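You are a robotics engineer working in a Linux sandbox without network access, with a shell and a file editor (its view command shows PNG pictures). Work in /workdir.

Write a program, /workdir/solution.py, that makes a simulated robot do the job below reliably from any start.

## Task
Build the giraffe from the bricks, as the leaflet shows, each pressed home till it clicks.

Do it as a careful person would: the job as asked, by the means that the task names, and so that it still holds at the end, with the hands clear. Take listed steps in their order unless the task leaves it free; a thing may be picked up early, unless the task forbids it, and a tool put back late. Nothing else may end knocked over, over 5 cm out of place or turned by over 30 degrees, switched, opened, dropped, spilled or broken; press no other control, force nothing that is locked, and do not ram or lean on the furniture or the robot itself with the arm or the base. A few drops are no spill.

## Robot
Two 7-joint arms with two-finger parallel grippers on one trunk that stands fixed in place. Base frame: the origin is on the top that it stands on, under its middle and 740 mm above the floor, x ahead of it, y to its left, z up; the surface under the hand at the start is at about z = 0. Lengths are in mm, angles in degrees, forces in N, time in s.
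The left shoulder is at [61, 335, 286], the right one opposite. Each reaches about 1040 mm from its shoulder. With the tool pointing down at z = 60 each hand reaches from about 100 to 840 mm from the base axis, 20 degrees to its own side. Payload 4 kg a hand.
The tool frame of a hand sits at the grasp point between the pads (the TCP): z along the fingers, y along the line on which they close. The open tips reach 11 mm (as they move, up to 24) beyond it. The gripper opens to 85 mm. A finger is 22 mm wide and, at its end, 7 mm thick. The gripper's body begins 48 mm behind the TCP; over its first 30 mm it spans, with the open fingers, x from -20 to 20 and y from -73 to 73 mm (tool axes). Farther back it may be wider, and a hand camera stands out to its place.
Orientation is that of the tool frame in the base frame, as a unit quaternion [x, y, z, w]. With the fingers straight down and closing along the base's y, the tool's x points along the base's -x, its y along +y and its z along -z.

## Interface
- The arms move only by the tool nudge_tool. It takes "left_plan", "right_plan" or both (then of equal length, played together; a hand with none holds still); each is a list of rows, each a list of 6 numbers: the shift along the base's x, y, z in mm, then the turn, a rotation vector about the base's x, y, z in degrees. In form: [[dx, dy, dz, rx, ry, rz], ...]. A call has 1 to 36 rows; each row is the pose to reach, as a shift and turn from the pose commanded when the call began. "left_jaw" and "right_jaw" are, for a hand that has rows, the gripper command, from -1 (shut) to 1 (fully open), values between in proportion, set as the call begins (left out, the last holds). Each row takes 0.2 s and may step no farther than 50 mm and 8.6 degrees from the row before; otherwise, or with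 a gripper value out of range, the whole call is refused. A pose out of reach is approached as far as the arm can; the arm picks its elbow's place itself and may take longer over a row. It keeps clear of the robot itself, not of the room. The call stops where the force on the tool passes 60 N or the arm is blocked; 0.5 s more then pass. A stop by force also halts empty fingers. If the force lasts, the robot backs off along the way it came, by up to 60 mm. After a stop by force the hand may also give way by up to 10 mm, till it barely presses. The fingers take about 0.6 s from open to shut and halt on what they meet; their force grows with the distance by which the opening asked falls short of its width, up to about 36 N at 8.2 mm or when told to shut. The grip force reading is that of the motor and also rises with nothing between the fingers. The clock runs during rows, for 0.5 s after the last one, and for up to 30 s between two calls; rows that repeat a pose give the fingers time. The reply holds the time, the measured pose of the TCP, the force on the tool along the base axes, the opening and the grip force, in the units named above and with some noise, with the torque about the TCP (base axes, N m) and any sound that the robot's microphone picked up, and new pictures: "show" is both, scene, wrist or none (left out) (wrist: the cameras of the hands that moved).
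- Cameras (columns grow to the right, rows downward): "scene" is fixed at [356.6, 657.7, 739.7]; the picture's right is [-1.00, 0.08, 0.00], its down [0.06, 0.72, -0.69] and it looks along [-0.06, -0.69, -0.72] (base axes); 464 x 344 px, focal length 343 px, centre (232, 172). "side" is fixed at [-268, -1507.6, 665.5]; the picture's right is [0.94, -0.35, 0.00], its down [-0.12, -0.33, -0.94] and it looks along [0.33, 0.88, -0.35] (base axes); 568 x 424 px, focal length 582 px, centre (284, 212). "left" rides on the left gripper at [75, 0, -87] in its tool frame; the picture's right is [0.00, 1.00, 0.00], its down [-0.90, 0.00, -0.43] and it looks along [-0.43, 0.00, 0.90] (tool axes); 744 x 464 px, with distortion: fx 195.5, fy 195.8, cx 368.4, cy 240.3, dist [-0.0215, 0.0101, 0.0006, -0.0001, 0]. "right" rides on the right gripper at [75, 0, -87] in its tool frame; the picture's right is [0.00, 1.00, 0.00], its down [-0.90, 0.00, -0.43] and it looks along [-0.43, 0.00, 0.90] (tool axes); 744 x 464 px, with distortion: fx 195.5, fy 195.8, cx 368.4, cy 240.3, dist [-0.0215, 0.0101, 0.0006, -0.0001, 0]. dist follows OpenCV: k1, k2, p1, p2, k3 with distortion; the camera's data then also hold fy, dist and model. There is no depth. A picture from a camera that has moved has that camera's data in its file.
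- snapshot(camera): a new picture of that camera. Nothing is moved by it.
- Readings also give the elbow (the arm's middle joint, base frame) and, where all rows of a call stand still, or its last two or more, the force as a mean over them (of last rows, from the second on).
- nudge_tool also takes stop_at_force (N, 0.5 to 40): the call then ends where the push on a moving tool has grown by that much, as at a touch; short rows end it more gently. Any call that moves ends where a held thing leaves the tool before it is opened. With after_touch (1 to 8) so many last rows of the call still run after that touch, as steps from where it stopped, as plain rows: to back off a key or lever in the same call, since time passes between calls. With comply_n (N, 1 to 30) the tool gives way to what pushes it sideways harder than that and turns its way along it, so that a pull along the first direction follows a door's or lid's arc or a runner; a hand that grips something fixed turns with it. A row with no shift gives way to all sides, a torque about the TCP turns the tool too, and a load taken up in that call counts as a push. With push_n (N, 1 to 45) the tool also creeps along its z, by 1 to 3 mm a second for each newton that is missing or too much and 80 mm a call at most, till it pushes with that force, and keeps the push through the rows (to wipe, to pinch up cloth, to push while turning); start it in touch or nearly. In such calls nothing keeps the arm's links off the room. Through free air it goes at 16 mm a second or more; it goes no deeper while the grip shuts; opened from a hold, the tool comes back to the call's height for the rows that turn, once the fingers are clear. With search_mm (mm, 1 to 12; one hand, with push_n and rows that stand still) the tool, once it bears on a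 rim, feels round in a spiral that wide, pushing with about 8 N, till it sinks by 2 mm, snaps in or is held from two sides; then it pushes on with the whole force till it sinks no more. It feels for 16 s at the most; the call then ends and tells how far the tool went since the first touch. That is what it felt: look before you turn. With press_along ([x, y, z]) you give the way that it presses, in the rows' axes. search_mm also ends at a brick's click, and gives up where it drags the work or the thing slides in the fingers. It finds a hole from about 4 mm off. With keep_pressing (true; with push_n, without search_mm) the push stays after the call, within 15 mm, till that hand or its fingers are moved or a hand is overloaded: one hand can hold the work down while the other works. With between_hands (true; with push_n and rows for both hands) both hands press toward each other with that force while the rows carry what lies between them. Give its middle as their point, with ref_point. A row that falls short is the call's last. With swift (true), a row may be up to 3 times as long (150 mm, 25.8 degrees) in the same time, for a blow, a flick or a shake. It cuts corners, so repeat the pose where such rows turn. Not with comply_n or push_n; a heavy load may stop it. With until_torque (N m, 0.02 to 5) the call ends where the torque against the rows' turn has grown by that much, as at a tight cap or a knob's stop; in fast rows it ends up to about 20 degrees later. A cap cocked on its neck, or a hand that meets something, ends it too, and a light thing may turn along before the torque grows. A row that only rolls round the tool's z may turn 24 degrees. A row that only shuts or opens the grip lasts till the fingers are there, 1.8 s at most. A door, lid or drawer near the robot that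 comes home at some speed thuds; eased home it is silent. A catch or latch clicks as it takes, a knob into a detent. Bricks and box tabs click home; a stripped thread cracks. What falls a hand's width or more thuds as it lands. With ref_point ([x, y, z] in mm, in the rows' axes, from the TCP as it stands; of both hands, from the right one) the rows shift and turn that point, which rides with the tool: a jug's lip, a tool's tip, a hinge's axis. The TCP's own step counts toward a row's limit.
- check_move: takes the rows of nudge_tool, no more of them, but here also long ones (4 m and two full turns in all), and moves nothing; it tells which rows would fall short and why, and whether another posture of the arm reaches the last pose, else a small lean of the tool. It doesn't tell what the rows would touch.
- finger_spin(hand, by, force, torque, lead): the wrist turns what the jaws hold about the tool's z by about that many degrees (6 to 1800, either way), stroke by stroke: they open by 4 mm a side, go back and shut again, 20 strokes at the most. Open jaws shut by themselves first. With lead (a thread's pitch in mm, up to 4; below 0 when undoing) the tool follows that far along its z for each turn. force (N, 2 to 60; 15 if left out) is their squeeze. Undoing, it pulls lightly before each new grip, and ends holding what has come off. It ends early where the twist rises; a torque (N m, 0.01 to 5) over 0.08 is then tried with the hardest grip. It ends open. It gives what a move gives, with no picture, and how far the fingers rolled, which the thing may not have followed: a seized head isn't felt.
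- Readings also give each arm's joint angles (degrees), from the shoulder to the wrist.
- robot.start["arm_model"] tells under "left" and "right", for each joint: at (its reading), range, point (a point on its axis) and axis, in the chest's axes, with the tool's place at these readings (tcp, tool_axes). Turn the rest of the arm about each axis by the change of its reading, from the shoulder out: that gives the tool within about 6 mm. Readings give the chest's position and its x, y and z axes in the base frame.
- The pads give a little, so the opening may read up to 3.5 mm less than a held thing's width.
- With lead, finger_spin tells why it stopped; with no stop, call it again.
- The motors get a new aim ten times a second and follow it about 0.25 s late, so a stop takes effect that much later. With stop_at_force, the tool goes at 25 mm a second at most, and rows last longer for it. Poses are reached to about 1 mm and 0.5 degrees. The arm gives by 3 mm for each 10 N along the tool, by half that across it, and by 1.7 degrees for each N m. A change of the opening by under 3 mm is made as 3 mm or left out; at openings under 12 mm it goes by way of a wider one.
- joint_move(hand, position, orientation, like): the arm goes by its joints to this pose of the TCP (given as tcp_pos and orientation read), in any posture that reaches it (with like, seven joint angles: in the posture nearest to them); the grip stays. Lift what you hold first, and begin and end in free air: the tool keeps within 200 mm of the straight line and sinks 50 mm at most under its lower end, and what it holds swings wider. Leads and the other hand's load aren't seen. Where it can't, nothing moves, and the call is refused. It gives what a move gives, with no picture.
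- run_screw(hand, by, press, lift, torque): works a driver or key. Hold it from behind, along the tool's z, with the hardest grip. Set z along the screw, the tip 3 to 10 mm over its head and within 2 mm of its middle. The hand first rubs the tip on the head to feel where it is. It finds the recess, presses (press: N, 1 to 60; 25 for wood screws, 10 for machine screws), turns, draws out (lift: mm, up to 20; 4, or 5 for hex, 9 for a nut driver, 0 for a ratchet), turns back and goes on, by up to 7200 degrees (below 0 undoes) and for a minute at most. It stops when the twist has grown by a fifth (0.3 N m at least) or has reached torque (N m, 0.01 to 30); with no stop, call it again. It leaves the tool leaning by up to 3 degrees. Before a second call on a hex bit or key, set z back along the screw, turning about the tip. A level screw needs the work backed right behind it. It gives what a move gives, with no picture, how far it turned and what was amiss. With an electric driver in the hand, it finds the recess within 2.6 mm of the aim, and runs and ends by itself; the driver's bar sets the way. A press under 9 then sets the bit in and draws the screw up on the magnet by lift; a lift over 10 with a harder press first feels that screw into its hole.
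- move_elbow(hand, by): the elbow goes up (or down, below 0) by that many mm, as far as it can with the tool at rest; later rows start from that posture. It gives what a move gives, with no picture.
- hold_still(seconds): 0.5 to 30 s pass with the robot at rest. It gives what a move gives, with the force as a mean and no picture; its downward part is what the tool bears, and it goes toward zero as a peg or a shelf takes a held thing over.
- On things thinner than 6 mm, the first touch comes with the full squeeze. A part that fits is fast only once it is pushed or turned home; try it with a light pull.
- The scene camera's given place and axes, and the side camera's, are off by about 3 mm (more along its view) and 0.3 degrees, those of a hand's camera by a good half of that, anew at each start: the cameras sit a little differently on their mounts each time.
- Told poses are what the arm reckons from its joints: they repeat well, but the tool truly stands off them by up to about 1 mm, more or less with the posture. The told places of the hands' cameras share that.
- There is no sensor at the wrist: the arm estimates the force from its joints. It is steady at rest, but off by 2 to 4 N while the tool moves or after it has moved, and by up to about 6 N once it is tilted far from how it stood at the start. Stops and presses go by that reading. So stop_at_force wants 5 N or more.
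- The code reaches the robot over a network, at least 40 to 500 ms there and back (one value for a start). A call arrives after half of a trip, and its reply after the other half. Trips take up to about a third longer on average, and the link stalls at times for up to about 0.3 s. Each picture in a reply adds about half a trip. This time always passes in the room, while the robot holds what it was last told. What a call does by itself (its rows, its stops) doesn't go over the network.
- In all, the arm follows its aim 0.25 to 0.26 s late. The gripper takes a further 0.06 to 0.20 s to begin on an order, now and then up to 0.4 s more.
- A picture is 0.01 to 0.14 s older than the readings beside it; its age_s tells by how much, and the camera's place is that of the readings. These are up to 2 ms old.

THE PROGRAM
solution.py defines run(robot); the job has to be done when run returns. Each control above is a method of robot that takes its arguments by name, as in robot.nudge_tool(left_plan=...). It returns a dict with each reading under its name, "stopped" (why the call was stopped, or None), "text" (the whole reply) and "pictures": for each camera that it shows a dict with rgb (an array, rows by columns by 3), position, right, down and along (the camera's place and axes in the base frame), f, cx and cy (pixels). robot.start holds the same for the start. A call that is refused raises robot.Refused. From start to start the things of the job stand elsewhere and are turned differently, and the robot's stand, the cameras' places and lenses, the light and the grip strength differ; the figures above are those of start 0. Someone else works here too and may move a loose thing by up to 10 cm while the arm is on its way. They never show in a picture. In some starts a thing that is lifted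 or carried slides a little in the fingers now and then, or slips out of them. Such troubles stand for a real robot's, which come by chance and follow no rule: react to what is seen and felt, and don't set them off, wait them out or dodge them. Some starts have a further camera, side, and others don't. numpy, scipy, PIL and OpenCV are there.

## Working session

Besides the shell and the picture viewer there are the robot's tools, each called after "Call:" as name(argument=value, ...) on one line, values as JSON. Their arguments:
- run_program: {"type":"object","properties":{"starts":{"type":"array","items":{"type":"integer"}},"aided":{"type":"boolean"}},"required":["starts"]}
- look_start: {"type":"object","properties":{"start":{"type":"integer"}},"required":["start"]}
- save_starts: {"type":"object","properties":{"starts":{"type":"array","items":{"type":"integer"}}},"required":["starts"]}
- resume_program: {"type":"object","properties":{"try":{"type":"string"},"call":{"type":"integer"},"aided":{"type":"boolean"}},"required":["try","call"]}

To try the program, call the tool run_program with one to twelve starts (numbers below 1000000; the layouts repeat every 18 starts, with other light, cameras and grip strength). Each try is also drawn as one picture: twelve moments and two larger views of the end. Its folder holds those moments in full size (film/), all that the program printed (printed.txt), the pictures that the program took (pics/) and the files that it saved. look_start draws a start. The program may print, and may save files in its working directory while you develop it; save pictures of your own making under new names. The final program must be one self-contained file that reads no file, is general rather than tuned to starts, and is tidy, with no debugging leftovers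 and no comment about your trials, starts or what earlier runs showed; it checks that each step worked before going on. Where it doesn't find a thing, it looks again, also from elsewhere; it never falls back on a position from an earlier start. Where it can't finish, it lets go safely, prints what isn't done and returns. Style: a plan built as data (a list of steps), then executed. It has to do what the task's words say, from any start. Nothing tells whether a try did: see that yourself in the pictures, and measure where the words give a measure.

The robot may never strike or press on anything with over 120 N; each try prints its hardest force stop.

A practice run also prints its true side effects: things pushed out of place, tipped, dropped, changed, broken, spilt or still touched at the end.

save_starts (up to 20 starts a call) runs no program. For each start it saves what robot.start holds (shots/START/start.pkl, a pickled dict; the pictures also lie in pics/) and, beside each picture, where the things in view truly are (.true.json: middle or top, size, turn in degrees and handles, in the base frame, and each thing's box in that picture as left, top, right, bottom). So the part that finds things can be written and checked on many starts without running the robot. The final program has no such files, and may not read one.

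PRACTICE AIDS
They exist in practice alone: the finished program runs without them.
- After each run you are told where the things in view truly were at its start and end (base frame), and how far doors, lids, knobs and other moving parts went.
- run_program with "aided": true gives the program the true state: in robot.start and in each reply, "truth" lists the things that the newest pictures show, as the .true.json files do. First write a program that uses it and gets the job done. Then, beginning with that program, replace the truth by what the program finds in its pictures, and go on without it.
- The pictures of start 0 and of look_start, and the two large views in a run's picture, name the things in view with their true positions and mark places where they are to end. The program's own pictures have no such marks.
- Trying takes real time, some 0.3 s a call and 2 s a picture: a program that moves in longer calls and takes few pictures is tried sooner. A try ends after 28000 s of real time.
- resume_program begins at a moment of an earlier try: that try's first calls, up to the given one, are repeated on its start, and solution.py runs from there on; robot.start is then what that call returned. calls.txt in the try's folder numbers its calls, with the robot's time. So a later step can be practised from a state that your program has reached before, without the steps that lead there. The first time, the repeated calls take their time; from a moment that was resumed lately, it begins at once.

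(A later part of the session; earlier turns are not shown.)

```bash
cd /workdir; cat parts/40_model.py parts/45_find.py parts/47_plate.py
```

```text
# ---------------------------------------------------------------------------------------------
# Fitting the edges of a known shape to a picture
# ---------------------------------------------------------------------------------------------

STUD_RADIUS, BORE_RADIUS, TUBE_RADIUS, WALL, SLOPE_LIP = 4.7, 2.8, 6.0, 2.0, 6.0
FACES = 10


@dataclass(eq=False)
class Model:
    """Points on edges with their directions, and the convex solids that may hide them."""
    points: np.ndarray
    tangents: np.ndarray
    solids: np.ndarray      # solid, face, (normal, distance from the origin)

    def at(self, pose):
        normals = self.solids[..., :3] @ pose.R.T
        solids = np.dstack([normals, self.solids[..., 3] + normals @ pose.p])
        return Model(pose.apply(self.points), self.tangents @ pose.R.T, solids)

    def only(self, keep):
        return Model(self.points[keep], self.tangents[keep], self.solids)

    @staticmethod
    def join(models):
        return Model(*(np.concatenate([getattr(model, name) for model in models])
                       for name in ('points', 'tangents', 'solids')))


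NO_SOLIDS = np.zeros((0, FACES, 4))


def solid(normals, corners, shrink=0.0):
    """The convex hull of the corners, given the normals of its faces."""
    normals = np.resize(unit(normals), (FACES, 3))
    return np.c_[normals, (normals @ np.transpose(corners)).max(1) - shrink]


def box_solid(low, high, pose=Pose.flat(0, 0)):
    corners = pose.apply(list(itertools.product(*zip(low, high))))
    return solid(np.vstack([pose.R.T, -pose.R.T]), corners)


def hidden(points, eye, solids):
    """Which points have one of the solids between them and the eye."""
    blocked = np.zeros(len(points), bool)
    for faces in solids:
        outside = points @ faces[:, :3].T - faces[:, 3]
        rate = (eye - points) @ faces[:, :3].T + 1e-9
        crossing = -outside / rate
        blocked |= (np.where(rate < 0, crossing, 0).max(1).clip(0)
                    < np.where(rate > 0, crossing, 1).min(1).clip(None, 1))
    return blocked


@lru_cache
def corners_of(shape):
    """The corners of the brick's body: its side profile at both sides."""
    x, y, z = shape.size * [0.5, 0.5, 1]
    front = [(x, SLOPE_LIP), (0, z)] if shape.sloped else [(x, z)]
    return np.array([[(a, side, b) for a, b in [(-x, 0), (x, 0), *front, (-x, z)]] for side in (-y, y)])


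@lru_cache
def studs_of(shape):
    """The middles of the studs' feet."""
    xs, ys = ((np.arange(n) - (n - 1) / 2) * STUD_PITCH for n in (shape.length, shape.width))
    return np.array([(x, y, shape.height) for x in xs for y in ys if x < 0 or not shape.sloped])


@lru_cache
def model_of(shape):
    points, tangents = [], []

    def line(a, b):
        count = max(int(np.linalg.norm(b - a) / 2), 2)
        points.append(a + np.outer((np.arange(count) + 0.5) / count, b - a))
        tangents.append(np.tile(unit(b - a), (count, 1)))

    def ring(centre, radius, count):
        angle = (np.arange(count) + 0.5) * 2 * np.pi / count
        points.append(centre + radius * np.c_[np.cos(angle), np.sin(angle), 0 * angle])
        tangents.append(np.c_[-np.sin(angle), np.cos(angle), 0 * angle])
        return points[-1]

    near, far = corners_of(shape)
    for a, b in [*zip(near, far), *zip(near, np.roll(near, 1, 0)), *zip(far, np.roll(far, 1, 0))]:
        line(a, b)
    normals = np.cross(np.roll(near, -1, 0) - near, [0, 1, 0])
    solids = [solid([*-normals, (0, 1, 0), (0, -1, 0)], [*near, *far], shrink=0.15)]
    octagon = [turn('z', 45 * i)[0] for i in range(8)] + [UP, -UP]
    for foot in studs_of(shape):
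        top = foot + STUD_HEIGHT * UP
        ring(top, BORE_RADIUS, 12)
        rims = [*ring(top, STUD_RADIUS, 12), *ring(foot, STUD_RADIUS, 8)]
        solids.append(solid(octagon, rims, shrink=0.3))
    rim = np.array([(-1, -1, 0), (1, -1, 0), (1, 1, 0), (-1, 1, 0)]) * (shape.size / 2 - WALL)
    for a, b in zip(rim, np.roll(rim, 1, 0)):
        line(a, b)
    for x in (np.arange(shape.length - 1) - (shape.length - 2) / 2) * STUD_PITCH:
        ring([x, 0, 0], TUBE_RADIUS, 16)
    return Model(np.vstack(points), np.vstack(tangents), np.array(solids))


def hand_solids(tool, opening):
    """The parts of the gripper that its own camera sees."""
    y, tip = opening / 2, tip_reach(opening)
    parts = [((-12, y - 0.4, tip - 40), (12, y + 9, tip + 1)), ((-14, y - 1, tip - 60), (15, y + 16, tip - 24)),
             ((-21, y / 2 + 4, -90), (21, y / 2 + 56, tip - 42))]
    parts += [((x0, -y1, z0), (x1, -y0, z1)) for (x0, y0, z0), (x1, y1, z1) in parts]
    parts.append(((-30, -50, -130), (24, 50, -55)))
    return np.array([box_solid(low, high, tool) for low, high in parts])


def visible(view, model, pose, others):
    """The part of a model that the camera sees when it stands at that pose."""
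    world = pose.apply(model.points)
    pixels = view.project(world)
    keep = ((pixels > 3) & (pixels < view.size - 4)).all(1)
    keep[keep] = ~hidden(world[keep], view.pose.p, others)
    keep[keep] = ~hidden(model.points[keep], pose.inverse().apply(view.pose.p), model.solids)
    return model.only(keep)


def edge_pixels(view, model, pose):
    """The model's edge points in the picture, and the normals of the edges there."""
    pixels = view.project(pose.apply(model.points))
    along = unit(view.project(pose.apply(model.points + 0.1 * model.tangents)) - pixels)
    return pixels, along[:, ::-1] * [1, -1]


def agreement(view, pixels, normals):
    """How well the picture's edges run along the expected ones, point by point (-1 to 1)."""
    doubled = np.c_[normals[:, 0] ** 2 - normals[:, 1] ** 2, 2 * normals[:, 0] * normals[:, 1]]
    return (sample(view.grain, pixels) * doubled).sum(-1)


def twisted(pose, frame, twist):
    """A pose shifted and turned about its own origin by a twist given in the frame's axes."""
    spin = Rotation.from_rotvec(frame @ twist[3:], degrees=True).as_matrix()
    return Pose(pose.p + frame @ twist[:3], spin @ pose.R)


def refine(view, model, guess, play, others, frame=np.eye(3), reaches=(2.0, 1.5, 1.2, 1.0, 1.0)):
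    """Draw a model onto the nearest edges. Play is the leeway of the guess: 3 shifts, 3 turns.

    Gives the pose and the mean agreement of the edges there.
    """
    seen = visible(view, model, guess, others)
    if len(seen.points) < 20:
        return guess, 0.0
    twist, stiffness = np.zeros(6), np.diag(1 / np.square(play))
    for reach in reaches:
        pixels, normals = edge_pixels(view, seen, twisted(guess, frame, twist))
        offsets = np.linspace(-reach, reach, 17)
        probes = pixels[:, None] + offsets[:, None] * normals[:, None]
        dx, dy = (sample(plane, probes) for plane in view.slopes)
        nx, ny = normals[:, 0, None, None], normals[:, 1, None, None]
        strength = (np.linalg.norm(dx * nx + dy * ny, axis=2)
                    - 0.5 * np.linalg.norm(dx * ny - dy * nx, axis=2)).clip(0)
        peak = strength.argmax(1)
        top = strength.max(1)
        near_top = (strength - 0.8 * top[:, None]).clip(0) + 1e-9
        miss = (near_top * offsets).sum(1) / near_top.sum(1)
        weight = (top ** 2 / (top ** 2 + 5.0 ** 2) * (peak > 0) * (peak < len(offsets) - 1)
                  / (1 + (miss / (0.45 * reach)) ** 2))
        jac = np.stack([((view.project(twisted(guess, frame, twist + 0.01 * axis).apply(seen.points))
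                          - pixels) * normals).sum(1) / 0.01 for axis in np.eye(6)], 1)
        weighted = jac.T * weight / 0.6 ** 2
        twist = twist + np.linalg.solve(weighted @ jac + stiffness, weighted @ miss - stiffness @ twist)
    pose = twisted(guess, frame, twist)
    return pose, float(agreement(view, *edge_pixels(view, seen, pose)).mean())


def slide(view, model, guess, others, steps, counts, frame=np.eye(3)):
    """The shift of a model, on a grid along the frame's axes, at which its edges agree best."""
    seen = visible(view, model, guess, others)
    if len(seen.points) < 20:
        return guess, -1.0
    seen = seen.only(slice(None, None, len(seen.points) // 400 + 1))
    normals = edge_pixels(view, seen, guess)[1]
    world = guess.apply(seen.points)

    def score(shifts):
        return agreement(view, view.project(world + (shifts @ frame.T)[:, None]), normals).mean(1)

    shift, best = search(score, np.zeros(3), [(steps, counts)])
    return guess.shifted(frame @ shift), best


# ---------------------------------------------------------------------------------------------
# Finding the plate and the loose bricks
# ---------------------------------------------------------------------------------------------

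COMPASS = np.array([turn('z', 22.5 * i)[0, :2] for i in range(16)])
BRICK_COLOURS = ('yellow', 'orange', 'brown', 'lime')
GOOD_FIT = 0.33
CLOSE_LOOK = 300.0


@lru_cache
def hull_of(shape):
    """The points that span the shape: its corners and the rims of its outer studs."""
    studs = studs_of(shape)
    outer = studs[np.abs(studs[:, 0]) == np.abs(studs[:, 0]).max()]
    rim = np.c_[STUD_RADIUS * COMPASS[::2], np.full(8, STUD_HEIGHT)]
    return np.vstack([*corners_of(shape), *(outer[:, None] + rim)])


@lru_cache
def rests_of(shape):
    """The ways in which the shape can lie with its middle over the origin, upright first."""
    tips = [('y', 0), ('y', -90), ('y', 180)]
    tips += [('x', 90)] * (shape is not SQUARE) + [('x', -90), ('y', 138)] * shape.sloped
    rests = []
    for rot in itertools.starmap(turn, tips):
        hull = hull_of(shape) @ rot.T
        low, high = hull.min(0), hull.max(0)
        rests.append(Pose(-(low + high * [1, 1, 0]) * [0.5, 0.5, 1], rot))
    return rests


@dataclass(eq=False)
class Brick:
    colour: str
    shape: Shape
    pose: Pose
    score: float = 0.0          # how well its edges fitted the picture
    seen_from: float = 0.0      # the camera's distance then
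    worth: float = 0.0          # how much of that picture it explained

    @property
    def hull(self):
        return self.pose.apply(hull_of(self.shape))

    @property
    def box(self):
        size = self.shape.size + STUD_HEIGHT * UP
        return Box(self.pose @ Pose.flat(0, 0, size[2] / 2), size / 2)

    @property
    def middle(self):
        return self.box.pose.p

    @property
    def upright(self):
        return self.pose.R[2, 2] > 0.995

    @property
    def model(self):
        return model_of(self.shape).at(self.pose)

    @property
    def rank(self):
        """Of two accounts of one place, the one of the higher rank is believed."""
        return self.score > GOOD_FIT, self.seen_from < CLOSE_LOOK, self.worth

    def overlaps(self, other):
        return min(self.box.distance(other.middle), other.box.distance(self.middle)) < 5

    def is_for(self, step):
        return (self.colour, self.shape) == (step.colour, step.shape)


def silhouette(view, points):
    """The mask of the pixels that a convex thing covers."""
    mask = np.zeros(view.rgb.shape[:2], np.uint8)
    outline = cv2.convexHull(np.int32(view.project(points).clip(-2000, 2000) * 16))
    return cv2.fillConvexPoly(mask, outline, 1, shift=4) > 0


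def blobs(view, colour, taken):
    """The pixels of each patch of that colour, leaving out what is taken."""
    mask = np.uint8((view.colours[colour] > 0.4) & ~taken)
    mask = cv2.morphologyEx(mask, cv2.MORPH_CLOSE, np.ones((3, 3), np.uint8))
    mask = cv2.morphologyEx(mask, cv2.MORPH_OPEN, np.ones((3, 3), np.uint8))
    count, labels, stats, _ = cv2.connectedComponentsWithStats(mask)
    return [np.argwhere(labels == i)[:, ::-1] for i in range(1, count) if stats[i, cv2.CC_STAT_AREA] > 25]


def stencil(pixels, normals, size):
    """The grain that these edges would leave in a picture of that size."""
    doubled = np.c_[normals[:, 0] ** 2 - normals[:, 1] ** 2, 2 * normals[:, 0] * normals[:, 1]]
    spots = np.int32(np.round(pixels)).clip(0, size - 1)
    grain, weight = np.zeros((size[1], size[0], 2), np.float32), np.zeros(size[::-1], np.float32)
    np.add.at(grain, (spots[:, 1], spots[:, 0]), doubled)
    np.add.at(weight, (spots[:, 1], spots[:, 0]), 1)
    grain = cv2.GaussianBlur(grain, (0, 0), 0.9) / (cv2.GaussianBlur(weight, (0, 0), 0.9)[..., None] + 0.25)
    return grain / (np.linalg.norm(grain) + 1e-6)


def match(view, model, pose, leeway):
    """Shift a model level by up to so many pixels to where it best explains the picture's edges."""
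    seen = model.only(~hidden(model.points, pose.inverse().apply(view.pose.p), model.solids[:1]))
    pixels, normals = edge_pixels(view, seen, pose)
    corner = np.floor(pixels.min(0)) - 2
    size = np.int32(pixels.max(0) - corner + 4).clip(None, 400)
    window = np.dstack(np.meshgrid(*(np.arange(-leeway, n + leeway) for n in size))) + corner
    scores = cv2.matchTemplate(cv2.remap(view.grain, np.float32(window), None, cv2.INTER_NEAREST),
                               stencil(pixels - corner, normals, size), cv2.TM_CCORR)
    _, best, _, spot = cv2.minMaxLoc(scores)
    middle = pose.apply(seen.points.mean(0))
    moved = view.meet(view.project(middle) + spot - leeway, middle[2])[0]
    return best, pose.shifted(moved - middle)


def evidence(view, model, pose, others):
    """How much of the picture's edges a model explains; edges that coincide count once."""
    pixels, normals = edge_pixels(view, visible(view, model, pose, others), pose)
    apart = ((pixels[:, None] - pixels) ** 2).sum(2)
    weights = 1 / (np.exp(-apart / 4) * (normals @ normals.T) ** 2).sum(1)
    return float(weights @ agreement(view, pixels, normals) / np.sqrt(weights.sum() + 1))


def colour_of(view, mask):
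    """The bricks' colour that prevails in a part of the picture, if any does."""
    share, name = max((view.colours[name][mask].mean(), name) for name in BRICK_COLOURS)
    return name if share > 0.25 else None


def laid_flat(shape, pose, floor):
    """A fitted pose without the small tilt and height that the brick can't have on a flat floor."""
    up = max((rest.R[2] for rest in rests_of(shape)), key=lambda one: one @ pose.R[2])
    if up @ pose.R[2] < np.cos(np.radians(4)):
        return pose
    rot = Rotation.align_vectors([UP], [pose.R @ up])[0].as_matrix() @ pose.R
    return Pose(np.r_[pose.p[:2], floor - (hull_of(shape) @ rot[2]).min()], rot)


def identify(view, blob, colour, floor, others):
    """The brick that best explains a patch of colour, or None."""
    place = view.meet(blob.mean(0), floor + 12)[0]
    distance = float(np.linalg.norm(place - view.pose.p))
    scale = np.linalg.norm(view.project(place + view.pose.R[:, 0]) - view.project(place))
    guesses = []
    for shape in dict.fromkeys(step.shape for step in PLAN if step.colour == colour):
        for rest in rests_of(shape)[:None if distance < CLOSE_LOOK else 1]:
            period = 360 // len(shape.same_turns) if rest.R[2, 2] ** 2 > 0.99 else 360
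            turns = [match(view, model_of(shape), Pose.flat(*place[:2], floor, yaw) @ rest, int(12 * scale) + 2)
                     for yaw in range(0, period, 10 if shape.length == 2 else 6)]
            guesses += [(score, shape, pose) for i, (score, pose) in enumerate(turns)
                        if score >= max(turns[i - 1][0], turns[(i + 1) % len(turns)][0])]
    found = []
    for _, shape, pose in sorted(guesses, key=lambda guess: -guess[0])[:8]:
        model = model_of(shape)
        pose, _ = refine(view, model, pose, (3, 3, 1.5, 0.7, 0.7, 6), others)
        pose, score = refine(view, model, pose, (2, 2, 1.5, 0.5, 0.5, 4), others)
        strength = evidence(view, model, pose, others)
        pose = laid_flat(shape, pose, floor)
        brick = Brick(colour, shape, pose, score, distance)
        mask = silhouette(view, brick.hull)
        covered = mask[blob[:, 1], blob[:, 0]].mean()
        if covered > 0.4 and colour_of(view, mask) == colour:
            bare = view.colours['wood'][mask].mean()
            brick.worth = strength * (1 + covered) * (2 - bare)
            found.append(brick)
    return max(found, key=lambda brick: brick.worth, default=None)


def rim_marks(outward, height):
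    """Points round the plate, so far outside its rim."""
    x, y = PLATE.size[:2] / 2 + outward
    return np.array([(a, side * y, height) for a in np.linspace(-x, x, 13) for side in (-1, 1)]
                    + [(side * x, b, height) for b in np.linspace(-y, y, 9) for side in (-1, 1)])


def plate_outline(view, guess, others):
    """The plate's rough pose by its green on the wood, and how many points of its rim tell it."""
    contrast = view.colours['green'] - view.colours['wood']
    inner = np.vstack([rim_marks(-4, PLATE_HEIGHT), rim_marks(-20, PLATE_HEIGHT)[::2]])
    outer = rim_marks(7, 3)

    def score(params):
        inside, outside = (sample(contrast, view.project(spread_flat(marks, params))).sum(1)
                           for marks in (inner, outer))
        return inside - outside

    seeds = [] if guess is None else [(*guess.p[:2], guess.yaw)]
    for blob in sorted(blobs(view, 'green', np.zeros(contrast.shape, bool)), key=len)[-3:]:
        spread = view.meet(blob[::len(blob) // 300 + 1], PLATE_HEIGHT)
        if not hidden(spread.mean(0)[None], view.pose.p, others)[0]:
            (x, y), _, yaw = cv2.minAreaRect(np.float32(spread[:, :2]))
            seeds += [(x, y, yaw), (x, y, yaw + 90)]
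    stages = [((8, 8, 3), (5, 5, 3)), ((2, 2, 1), (3, 3, 3))]
    found = [search(score, np.array(seed), stages) for seed in seeds]
    if not found:
        return None, 0.0
    (x, y, yaw), best = max(found, key=lambda one: one[1])
    if guess is not None:
        yaw += 180 * round((guess.yaw - yaw) / 180)
    return Pose.flat(x, y, 0, yaw), best


def fit_plate(view, build, guess, others):
    """The exact pose of the plate with what stands on it, or None where it isn't seen well."""
    rough, support = plate_outline(view, guess, others)
    if support < 45:
        return None

    def fit(start, favour=0.0):
        pose, _ = slide(view, build, start, others, (1, 1, 1.5), (5, 5, 3))
        pose, _ = refine(view, build, pose, (5, 5, 3, 0.4, 0.4, 2), others)
        pose, score = refine(view, build, pose, (2, 2, 2, 0.3, 0.3, 1), others, reaches=(1.2, 1.0, 1.0))
        return score + favour, pose

    enough = 0.45 - support / 700
    fits = [fit(guess, 0.03)] if guess is not None and gap(guess.p, rough.p) < 50 else []
    for twist in (0, -1.5, 1.5):
        if not any(score > enough + 0.15 and gap(pose.p, rough.p) < 7 for score, pose in fits):
            fits.append(fit(rough @ Pose.flat(0, 0, 0, twist)))
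    _, best = max(fits, key=lambda one: one[0])
    if guess is None or gap(guess.p, best.p) > 5:
        fits += [fit(best @ Pose.flat(*STUD_PITCH * way), -0.03) for way in COMPASS[::4]]
    score, best = max(fits, key=lambda one: one[0])
    note('plate', best.p, rotvec(best.R), support, score, np.array([s for s, _ in fits]))  #DEV
    return best if score > enough else None
```

```bash
cd /workdir; cat parts/50_table.py parts/55_grips.py parts/60_arm.py parts/65_choose.py
```

```text
# ---------------------------------------------------------------------------------------------
# What is known of the table
# ---------------------------------------------------------------------------------------------

SIGHT = 560.0
LOOSE_THINGS = Box(Pose.flat(0, 0), np.array([2000, 2000, 26]))


class Table:
    """The leaflet, the plate with what is built on it, and the loose bricks as last seen."""

    def __init__(self, stand, feet):
        leaflet = leaflet_obstacles(stand) if stand else []
        self.fixed = TRUNK + leaflet
        self.screens = np.array([box_solid(-box.half, box.half, box.pose) for box in leaflet]
                                + [box_solid((-45, -45, 0), (45, 45, 290), Pose.flat(*foot)) for foot in feet]
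                                + [box_solid((-35, -35, 0), (35, 35, 120))])
        self.plate, self.built, self.bricks = None, [], []
        self.landmarks = [*feet, *(stand.apply(on_sheet((-200, 200), (0,))) if stand else [])]
        cells = np.array(list(itertools.product(range(-20, 941, 40), range(-620, 621, 40), [12])), float)
        bodies = self.fixed + [Capsule(foot, foot + UP, 60) for foot in feet]
        self.cells = cells[np.min([body.distance(cells) for body in bodies], 0) > 12]
        self.unseen = np.ones(len(self.cells), bool)

    @property
    def build(self):
        """The model of the plate and its bricks, in the plate's frame."""
        return Model.join([model_of(PLATE)] + [model_of(step.shape).at(step.seat) for step in self.built])

    @property
    def standing(self):
        return [Brick(step.colour, step.shape, self.plate @ step.seat) for step in self.built]

    @property
    def supports(self):
        """The plate and its bricks."""
        return [Brick('green', PLATE, self.plate), *self.standing] if self.plate else []

    @property
    def height(self):
        return max([step.level + 1 for step in self.built] + [0]) * BRICK_HEIGHT

    def on_plate(self, brick):
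        """Whether a loose brick lies on the plate or on what is built."""
        return bool((np.abs(self.plate.inverse().apply(brick.middle)[:2]) < PLATE.size[:2] / 2 + 4).all())

    def obstacles(self, but=None):
        return self.fixed + [brick.box for brick in self.supports + self.bricks if brick is not but]

    def overhead(self, but=None):
        """What an arm on its way has to clear."""
        tall = [brick.box for brick in self.supports + self.bricks
                if brick is not but and brick.hull[:, 2].max() > 26]
        return self.fixed + [LOOSE_THINGS] + tall

    def lacks(self, colour):
        """Whether fewer bricks of that colour are known than the plan has."""
        known = [brick for brick in self.bricks if brick.score > GOOD_FIT] + self.built
        return (sum(one.colour == colour for one in known) < sum(step.colour == colour for step in PLAN))

    def free_spots(self, shape, but=None):
        """Places between known things where a brick could stand alone, the handiest first."""
        outline = cv2.convexHull(np.float32([*self.landmarks, self.plate.p])[:, :2].copy())
        spots = self.cells[[cv2.pointPolygonTest(outline, tuple(cell[:2]), True) > 10 for cell in self.cells]]
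        room = np.min([body.distance(spots) for body in self.obstacles(but)], 0) - shape.size[0] / 2
        cost = np.linalg.norm(spots - self.plate.p, axis=1) + 4 * np.maximum(0, 90 - room)
        chosen = []
        for spot in spots[room > 35][cost[room > 35].argsort()]:
            if all(gap(spot, other) > 110 for other in chosen):
                chosen.append(spot)
        return chosen

    def locate_plate(self, view, hand):
        """Bring the plate's place up to date. Gives its pose as this picture has it, or None."""
        pose = fit_plate(view, self.build, self.plate, np.concatenate([hand, self.screens]))
        if pose:
            self.plate = Pose.flat(*pose.p[:2], 0, pose.yaw)
        return pose

    def seat_shows(self, view, plate, step, hand):
        """How well the picture shows the studs that the step's brick is to cover."""
        others = [other for other in self.built if other.level <= step.level and other != step]
        build = Model.join([model_of(PLATE)] + [model_of(other.shape).at(other.seat) for other in others])
        local = step.seat.inverse().apply(build.points)
        under = (np.abs(local[:, :2]) < step.shape.size[:2] / 2 - 1).all(1) & (np.abs(local[:, 2] - 4) < 1)
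        seen = visible(view, build.only(under), plate, hand)
        score = agreement(view, *edge_pixels(view, seen, plate)).mean() if len(seen.points) > 20 else 1.0
        note('seat', len(seen.points), float(score))  #DEV
        return score

    def brick_shows(self, view, plate, step, hand):
        """How well the picture shows the step's brick on its seat."""
        solids = [model_of(other.shape).at(plate @ other.seat).solids for other in self.built if other != step]
        others, model, seat = np.concatenate([hand, *solids]), model_of(step.shape), plate @ step.seat
        pose, _ = slide(view, model, seat.shifted(2 * UP), others, (0, 0, 0.5), (0, 0, 8))
        pose, score = refine(view, model, pose, (0.4, 0.4, 2, 0.3, 0.3, 0.5), others)
        note('placed', (seat.inverse() @ pose).p, score, colour_of(view, silhouette(view, pose.apply(hull_of(step.shape)))))  #DEV
        return score

    def notice(self, view, hand):
        """Bring the loose bricks in this picture up to date."""
        others = np.concatenate([hand, self.screens, *(brick.model.solids[:1] for brick in self.standing)])
        self.unseen &= ~in_sight(view, self.cells, others, 0.85 * SIGHT)
        self.bricks = [brick for brick in self.bricks if still_known(view, brick, others)]
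        for colour in BRICK_COLOURS:
            taken = np.zeros(view.rgb.shape[:2], np.uint8)
            for brick in self.bricks + [brick for brick in self.standing if brick.colour == colour]:
                taken |= silhouette(view, brick.hull)
            for blob in blobs(view, colour, cv2.dilate(taken, np.ones((5, 5), np.uint8)) > 0):
                self.examine(view, blob, colour, others)

    def examine(self, view, blob, colour, others):
        """Enter the brick behind a new patch of colour, or a guess that wants a closer look."""
        corner, along, down = view.meet(blob.mean(0) + [(0, 0), (1, 0), (0, 1)], 12)
        area = len(blob) * np.linalg.norm(np.cross(along - corner, down - corner))
        if not 220 < area < 14000 or not in_sight(view, corner[None], self.screens)[0]:
            return
        floors = [] if hidden(corner[None], view.pose.p, others)[0] else [0.0]
        for box in (brick.box for brick in self.supports):
            top = box.pose.p[2] + box.half[2]
            if box.distance(view.meet(blob.mean(0), top + 12))[0] < 17:
                floors.append(top)
        found = [identify(view, blob, colour, floor, others) for floor in set(floors)]
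        found = [brick for brick in found if brick and not any(brick.overlaps(one) for one in self.standing)]
        if found:
            brick = max(found, key=lambda one: one.worth)
        elif area > 600 and 0.0 in floors:
            brick = Brick(colour, SQUARE, Pose.flat(*corner[:2]), seen_from=np.inf)
        else:
            return
        if in_sight(view, brick.hull, others).mean() < 0.8:
            brick.seen_from = np.inf
        if brick.score < GOOD_FIT and np.linalg.norm(corner - view.pose.p) < CLOSE_LOOK and not found:
            return
        rivals = [other for other in self.bricks if brick.overlaps(other)]
        if all(other.rank < brick.rank for other in rivals):
            note('see', brick.colour, brick.shape.name, brick.pose.p, brick.pose.yaw, brick.pose.R[2], brick.score, brick.seen_from)  #DEV
            self.bricks = [other for other in self.bricks if other not in rivals] + [brick]
            if brick.score > GOOD_FIT and brick.seen_from < SIGHT:
                self.landmarks.append(brick.pose.p)


def in_sight(view, points, others, sight=SIGHT):
    """Which points the camera sees from near enough and from steeply enough above."""
    rays, pixels = points - view.pose.p, view.project(points)
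    distance = np.linalg.norm(rays, axis=1)
    seen = (distance < sight) & (-rays[:, 2] > 0.55 * distance)
    seen &= ((pixels > 4) & (pixels < view.size - 5)).all(1)
    return seen & ~hidden(points, view.pose.p, others)


def still_known(view, brick, others):
    """False where this picture can tell better what lies there, or shows that the brick is gone."""
    if in_sight(view, brick.hull, others).mean() < 0.9:
        return True
    distance = np.linalg.norm(brick.pose.p - view.pose.p)
    if distance < 0.8 * brick.seen_from:
        return False
    if view.colours['wood'][silhouette(view, brick.hull)].mean() > 0.4:
        return False
    if distance > CLOSE_LOOK:
        return True
    pose, score = refine(view, model_of(brick.shape), brick.pose, (3, 3, 1.5, 0.5, 0.5, 3), others)
    return score > 0.8 * brick.score and gap(pose.p, brick.pose.p) < 4


# ---------------------------------------------------------------------------------------------
# Ways to hold a brick
# ---------------------------------------------------------------------------------------------

PAD_HALF_WIDTH, WIDEST_GRIP = 11.0, 66.0
TIPS_OVER_STUDS, TIPS_OVER_TABLE = 6.5, 2.5
AXES = np.vstack([np.eye(3), -np.eye(3)])


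@dataclass(frozen=True, eq=False)
class Grip:
    tool: Pose      # the tool in the brick's frame
    width: float


def grip_on(shape, rot, ups, margin, along=0.0):
    """The grip with the tool turned by rot, its tips that margin above whatever the brick lies on.

    All is in the brick's frame; ups are the directions that point up while it is held.
    """
    size = shape.size + STUD_HEIGHT * UP
    closing = np.abs(rot[:, 1]).argmax()
    anchor = np.array([-STUD_PITCH / 2 if shape.sloped and closing == 2 else along, 0, size[2] / 2])
    depth = 10.0
    for up in ups:
        room = anchor @ up - (hull_of(shape) @ up).min() - margin - PAD_HALF_WIDTH * abs(rot[:, 0] @ up)
        depth = min(depth, room / max(-rot[:, 2] @ up, 0.1))
    return Grip(Pose(anchor + (depth - tip_reach(size[closing])) * rot[:, 2], rot), size[closing])


def closing_axes(shape):
    """The brick's axes along which the fingers can close on it and turn it over."""
    narrow = shape.size[0] < WIDEST_GRIP and not shape.sloped
    return [axis for axis in AXES if narrow or axis[0] == 0]


def turns_needed(shape, up):
    """How often a brick has to be taken and turned until it is upright, given which way is up."""
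    if up[2] > 0.99:
        return 0
    pivot = unit(np.cross(up, UP))
    return 1 if up[2] > -0.8 and any(axis @ pivot > 0.9 for axis in closing_axes(shape)) else 2


def steady_ups(shape):
    """The brick's axes that can point up when it is set down."""
    return [up for up in AXES if not shape.sloped or up[0] + up[2] >= 0]


def held_balls(shape, held):
    """Balls in the tool frame that cover a held brick."""
    feet = studs_of(replace(shape, sloped=False)) * [1, 1, 0.6]
    return np.c_[held.apply(feet), np.full(len(feet), 15)]


# ---------------------------------------------------------------------------------------------
# Commands to the arms
# ---------------------------------------------------------------------------------------------

FULL_OPENING = 85.0
PARKED = np.array([0, -12, 0, 42, 0, 50, 0], float)
SAG = 0.38      # mm by which the arm gives for each newton that it presses with


class Trouble(Exception):
    """A part of the job did not go as meant."""


class DeadEnd(Trouble):
    """Trying again would not help."""


class Link:
    """The robot, its latest readings and the clicks heard so far."""

    def __init__(self, robot):
        self.robot, self.readings, self.clicks = robot, dict(robot.start), 0

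    def call(self, control, **arguments):
        try:
            reply = getattr(self.robot, control)(**arguments)
        except self.robot.Refused as refusal:
            raise Trouble(f'{control} was refused: {refusal}') from refusal
        record(control, arguments, reply)  #DEV
        self.readings.update(reply)
        self.clicks += str(reply.get('heard', '')).count('click')
        return reply


class Arm:
    def __init__(self, link, side):
        start = link.robot.start
        chest = Pose(np.array(start['chest position']), np.array(start['chest axes']).T)
        self.link, self.side = link, side
        self.chain = Chain(start['arm_model'][side], chest)
        self.aim = self.pose        # the pose last commanded
        self.retreat = None         # the way back into free air, while the hand is among the bricks
        self.camera_trim = 0.0      # by how much the camera sits farther along the tool than told

    def read(self, name):
        return np.array(self.link.readings[f'{self.side}_{name}'], float)

    @property
    def q(self):
        return self.read('joint angles')

    @property
    def pose(self):
        return Pose(self.read('tcp_pos'), Rotation.from_quat(self.read('orientation')).as_matrix())

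    @property
    def opening(self):
        return float(self.read('grip_width'))

    @property
    def parked(self):
        """The posture in which it is out of the other arm's way."""
        return np.r_[PARKED[:6], np.clip(self.q[6], -150, 150)]

    def move(self, *targets, opening=None, rest=0, stride=20.0, **options):
        """Take the tool along straight lines through the targets, then rest for some rows."""
        way = [self.aim]
        for target in targets:
            last = way[-1]
            count = max(np.linalg.norm(target.p - last.p) / stride,
                        np.linalg.norm(rotvec(target.R @ last.R.T)) / 7, 1)
            way += [last.towards(target, share) for share in np.linspace(0, 1, int(np.ceil(count)) + 1)[1:]]
        options[f'{self.side}_plan'] = [
            np.r_[pose.p - self.aim.p, rotvec(pose.R @ self.aim.R.T)].round(3).tolist()
            for pose in way[1:] + way[-1:] * rest]
        if opening is not None:
            options[f'{self.side}_jaw'] = float(np.clip(2 * opening / FULL_OPENING - 1, -1, 1))
        reply = self.link.call('nudge_tool', **options)
        self.arrive(way[-1], reply)
        return reply

    def swing(self, q):
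        """Go by the joints to a posture."""
        pose = self.chain.pose(q)
        reply = self.link.call('joint_move', hand=self.side, position=pose.p.tolist(),
                               orientation=Rotation.from_matrix(pose.R).as_quat().tolist(), like=q.tolist())
        self.arrive(pose, reply)

    def arrive(self, target, reply):
        """Keep track of the commanded pose, and object where the tool has not got there."""
        leeway = 4 + 1.5 * SAG * np.linalg.norm(self.read('wrist_force'))
        if reply['stopped'] or np.linalg.norm(self.pose.p - target.p) > leeway:
            self.aim = self.pose
            raise Trouble(reply['stopped'] or f'the {self.side} hand fell short')
        self.aim = target

    def weigh(self, target):
        """Move a little and give the force on the tool at rest there."""
        return np.array(self.move(target, rest=2, stride=1.0)[f'{self.side}_mean force'])

    def picture(self):
        view = View(self.link.call('snapshot', camera=self.side)['pictures'][self.side])
        view.pose = view.pose.shifted(self.camera_trim * self.pose.R[:, 2])
        return view


# ---------------------------------------------------------------------------------------------
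# Choosing arm, grip and posture
# ---------------------------------------------------------------------------------------------

BACK_OFF = 55.0                     # between a brick and the pose from which the hand looks at it
TAKING_ROOM, LEAVING_ROOM = 14.0, 10.0      # how much wider than the brick the fingers open


@dataclass(eq=False)
class Stop:
    """A place of the tool, with the posture in free air from which it goes there straight."""
    arm: Arm
    tool: Pose
    before: Pose
    q: np.ndarray
    cost: float


@dataclass(eq=False)
class Transfer:
    """One brick taken and set elsewhere: on its seat, or for the time being on the table."""
    brick: Brick
    grip: Grip
    take: Stop
    leave: Stop
    settles: Pose = None    # how it will lie on the table; None if it goes on its seat

    @property
    def cost(self):
        arm = self.take.arm
        return (self.take.cost + self.leave.cost + np.abs(self.take.q - self.leave.q).max() / 70
                + np.abs(self.take.q - arm.q).max() / 70 + (arm.pose.p[2] > 700))


class Chooser:
    """Weighs the ways to do something, with the table as it is now believed to be."""

    def __init__(self, table, arms):
        self.table, self.arms, self.known = table, arms, {}

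    def stop(self, arm, tool, before, opening, but=None):
        """The best way for that arm to come straight from one pose to another, or None."""
        key = (arm.side, *tool.p.round(1), *tool.R.round(2).flat, *before.p.round(), opening)
            other, = (one for one in self.arms if one is not arm)
            obstacles = self.table.obstacles(but) + other.chain.capsules(PARKED)
            balls = np.vstack([HAND_BALLS, finger_balls(opening)])
            self.known[key] = None
            for q in arm.chain.postures(tool)[:4]:
                way = arm.chain.follow(q, [before.towards(tool, share) for share in np.linspace(0, 1, 5)])
                if way is None:
                    continue
                free = arm.chain.clearance(way, balls, obstacles).min(0)
                body = free[:-len(finger_balls(opening))].min()
                if body > 6 and free.min() > 1:
                    cost = arm.chain.strain(q) + arm.chain.strain(way[0]) + max(0, 20 - body) / 7
                    self.known[key] = Stop(arm, tool, before, way[0], cost + max(0, 3.5 - free.min()) / 2)
                    break

    def at_table(self, arm, tool, opening, brick):
        """The stop at which to take a loose brick or to set it down."""
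        return self.stop(arm, tool, tool.shifted(BACK_OFF * unit(UP - tool.R[:, 2])), opening, brick)

    def at_seat(self, arm, tool, opening, step, brick=None):
        """The stop at which to press a brick home; the way to it leads over all that is built."""
        levels = max([other.level + 1 for other in self.table.built] + [0]) - step.level
        return self.stop(arm, tool, tool.shifted((42 + max(levels, 0) * BRICK_HEIGHT) * UP), opening, brick)

    def direct(self, brick, step, pose=None):
        """The best transfer of an upright brick to its seat, or None. Pose is where it would be."""
        pose, shape = pose or brick.pose, brick.shape
        if turns_needed(shape, pose.R[2]):
            return None
        pose = Pose.flat(*pose.p, pose.yaw)
        for pitches in ((0,), (-8, 8), (-16, 16)):
            found = []
            for arm, pitch, side in itertools.product(self.arms, pitches, (0, 180)):
                grip = grip_on(shape, tool_down(side, pitch), [UP], TIPS_OVER_STUDS, step.hold_at * STUD_PITCH)
                takes = [self.at_table(arm, pose @ Pose.flat(0, 0, 0, spin) @ grip.tool,
                                       grip.width + TAKING_ROOM, brick) for spin in shape.same_turns]
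                for spin in (0, 90)[:1 + (shape is SQUARE)] if any(takes) else ():
                    leave = self.at_seat(arm, self.table.plate @ step.seat @ Pose.flat(0, 0, 0, spin) @ grip.tool,
                                         grip.width + LEAVING_ROOM, step, brick)
                    found += [Transfer(brick, grip, take, leave) for take in takes if take and leave]
            if found:
                return min(found, key=lambda transfer: transfer.cost)
        return None

    def relay(self, brick, step, rng):
        """A transfer to a free spot that brings a brick nearer to being upright and in reach."""
        shape, up = brick.shape, brick.pose.R[2]
        ways = []
        for axis, pitch, goal in itertools.product(closing_axes(shape), range(-70, 31, 10), steady_ups(shape)):
            if abs(axis @ up) > 0.5 or axis @ goal or turns_needed(shape, goal) > turns_needed(shape, up):
                continue
            down = unit(axis * (axis @ up) - up)
            rot = np.c_[np.cross(axis, down), axis, down] @ turn('y', -pitch)
            lean = np.degrees(np.arctan2(-rot[:, 0] @ goal, -rot[:, 2] @ goal))
            for slack in (0, 20, 35, 45) if goal[2] > 0 and up[2] < 0.5 else (0,):
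                leaves = lean - np.sign(lean) * slack
                if -72 < leaves < 32 and slack <= abs(lean):
                    effort = abs(pitch + 10) + abs(leaves + 10) + 1.5 * slack + 30 * abs(axis[2])
                    ways.append((turns_needed(shape, goal), effort, rot, goal, leaves))
        spots = self.table.free_spots(shape, brick)[:6]
        for needed, _, rot, goal, leaves in sorted(ways, key=lambda way: way[:2]):
            ups = [up, (tool_down(0, leaves) @ rot.T)[2]]
            for margin, arm in itertools.product((TIPS_OVER_TABLE, TIPS_OVER_STUDS), self.arms):
                grip = grip_on(shape, rot, ups, margin)
                take = self.at_table(arm, brick.pose @ grip.tool, grip.width + TAKING_ROOM, brick)
                for spot, yaw in itertools.product(spots if take else (), rng.permutation(8) * 45):
                    tool = self.set_down(shape, tool_down(yaw, leaves) @ rot.T, spot) @ grip.tool
                    leave = self.at_table(arm, tool, grip.width + LEAVING_ROOM, brick)
                    if leave and leave.cost < 5:
                        lying = tool.R @ rot.T
                        tip = Rotation.align_vectors([UP], [lying @ goal])[0].as_matrix()
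                        settles = self.set_down(shape, tip @ lying, spot)
                        if needed or step is None or self.direct(brick, step, settles):
                            return Transfer(brick, grip, take, leave, settles)
        return None

    def resting_place(self, arm, shape, held, width, rng):
        """Where to put a brick out of the hand: the stop and the pose it will lie in, or None."""
        ways = []
        for goal in steady_ups(shape):
            x, y, z = held.R @ goal
            lean = np.degrees(np.arctan2(-x, -z))
            if abs(y) < 0.3 and -72 < lean < 40:
                ways.append((turns_needed(shape, goal), abs(lean), lean))
        for (_, _, lean), spot in itertools.product(sorted(ways), self.table.free_spots(shape)[:8]):
            poses = [self.set_down(shape, tool_down(yaw, lean) @ held.R, spot) for yaw in rng.permutation(8) * 45]
            tools = [pose @ held.inverse() for pose in poses]
            rise = max(0, 3 + PAD_HALF_WIDTH * abs(tools[0].R[2, 0]) - tools[0].apply([0, 0, tip_reach(width)])[2])
            stops = [self.at_table(arm, tool.shifted(rise * UP), width + LEAVING_ROOM, None) for tool in tools]
            if any(stops):
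                return min(((stop, pose) for stop, pose in zip(stops, poses) if stop),
                           key=lambda way: way[0].cost + np.abs(way[0].q - arm.q).max() / 70)
        return None

    @staticmethod
    def set_down(shape, rot, spot):
        """The pose in which a brick, turned by rot, touches the table with its middle over a spot."""
        hull = hull_of(shape) @ rot.T
        return Pose(spot * [1, 1, 0] - np.r_[hull.mean(0)[:2], hull[:, 2].min()], rot)

    def lookout(self, point, distance, rng):
        """A stop from which a hand camera sees the point from that distance, or None."""
        ahead = np.array([75 - 0.17 * distance, 0, distance - 87])
        for pitch in (0, -25, -50):
            found = []
            for arm, yaw in itertools.product(self.arms, np.arange(0, 360, 45) + rng.uniform(0, 45)):
                rot = tool_down(yaw, pitch)
                tool = Pose(point - rot @ ahead, rot)
                stop = self.stop(arm, tool, tool, FULL_OPENING)
                screens = [self.table.screens, *(brick.model.solids[:1] for brick in self.table.standing)]
                if stop and not hidden(point[None], tool.apply([75, 0, -87]), np.concatenate(screens))[0]:
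                    found.append(stop)
            if found:
                return min(found, key=lambda stop: stop.cost / 2 + np.abs(stop.q - stop.arm.q).max() / 60
                           + 2 * (stop.arm.pose.p[2] > 700))
        return None
```

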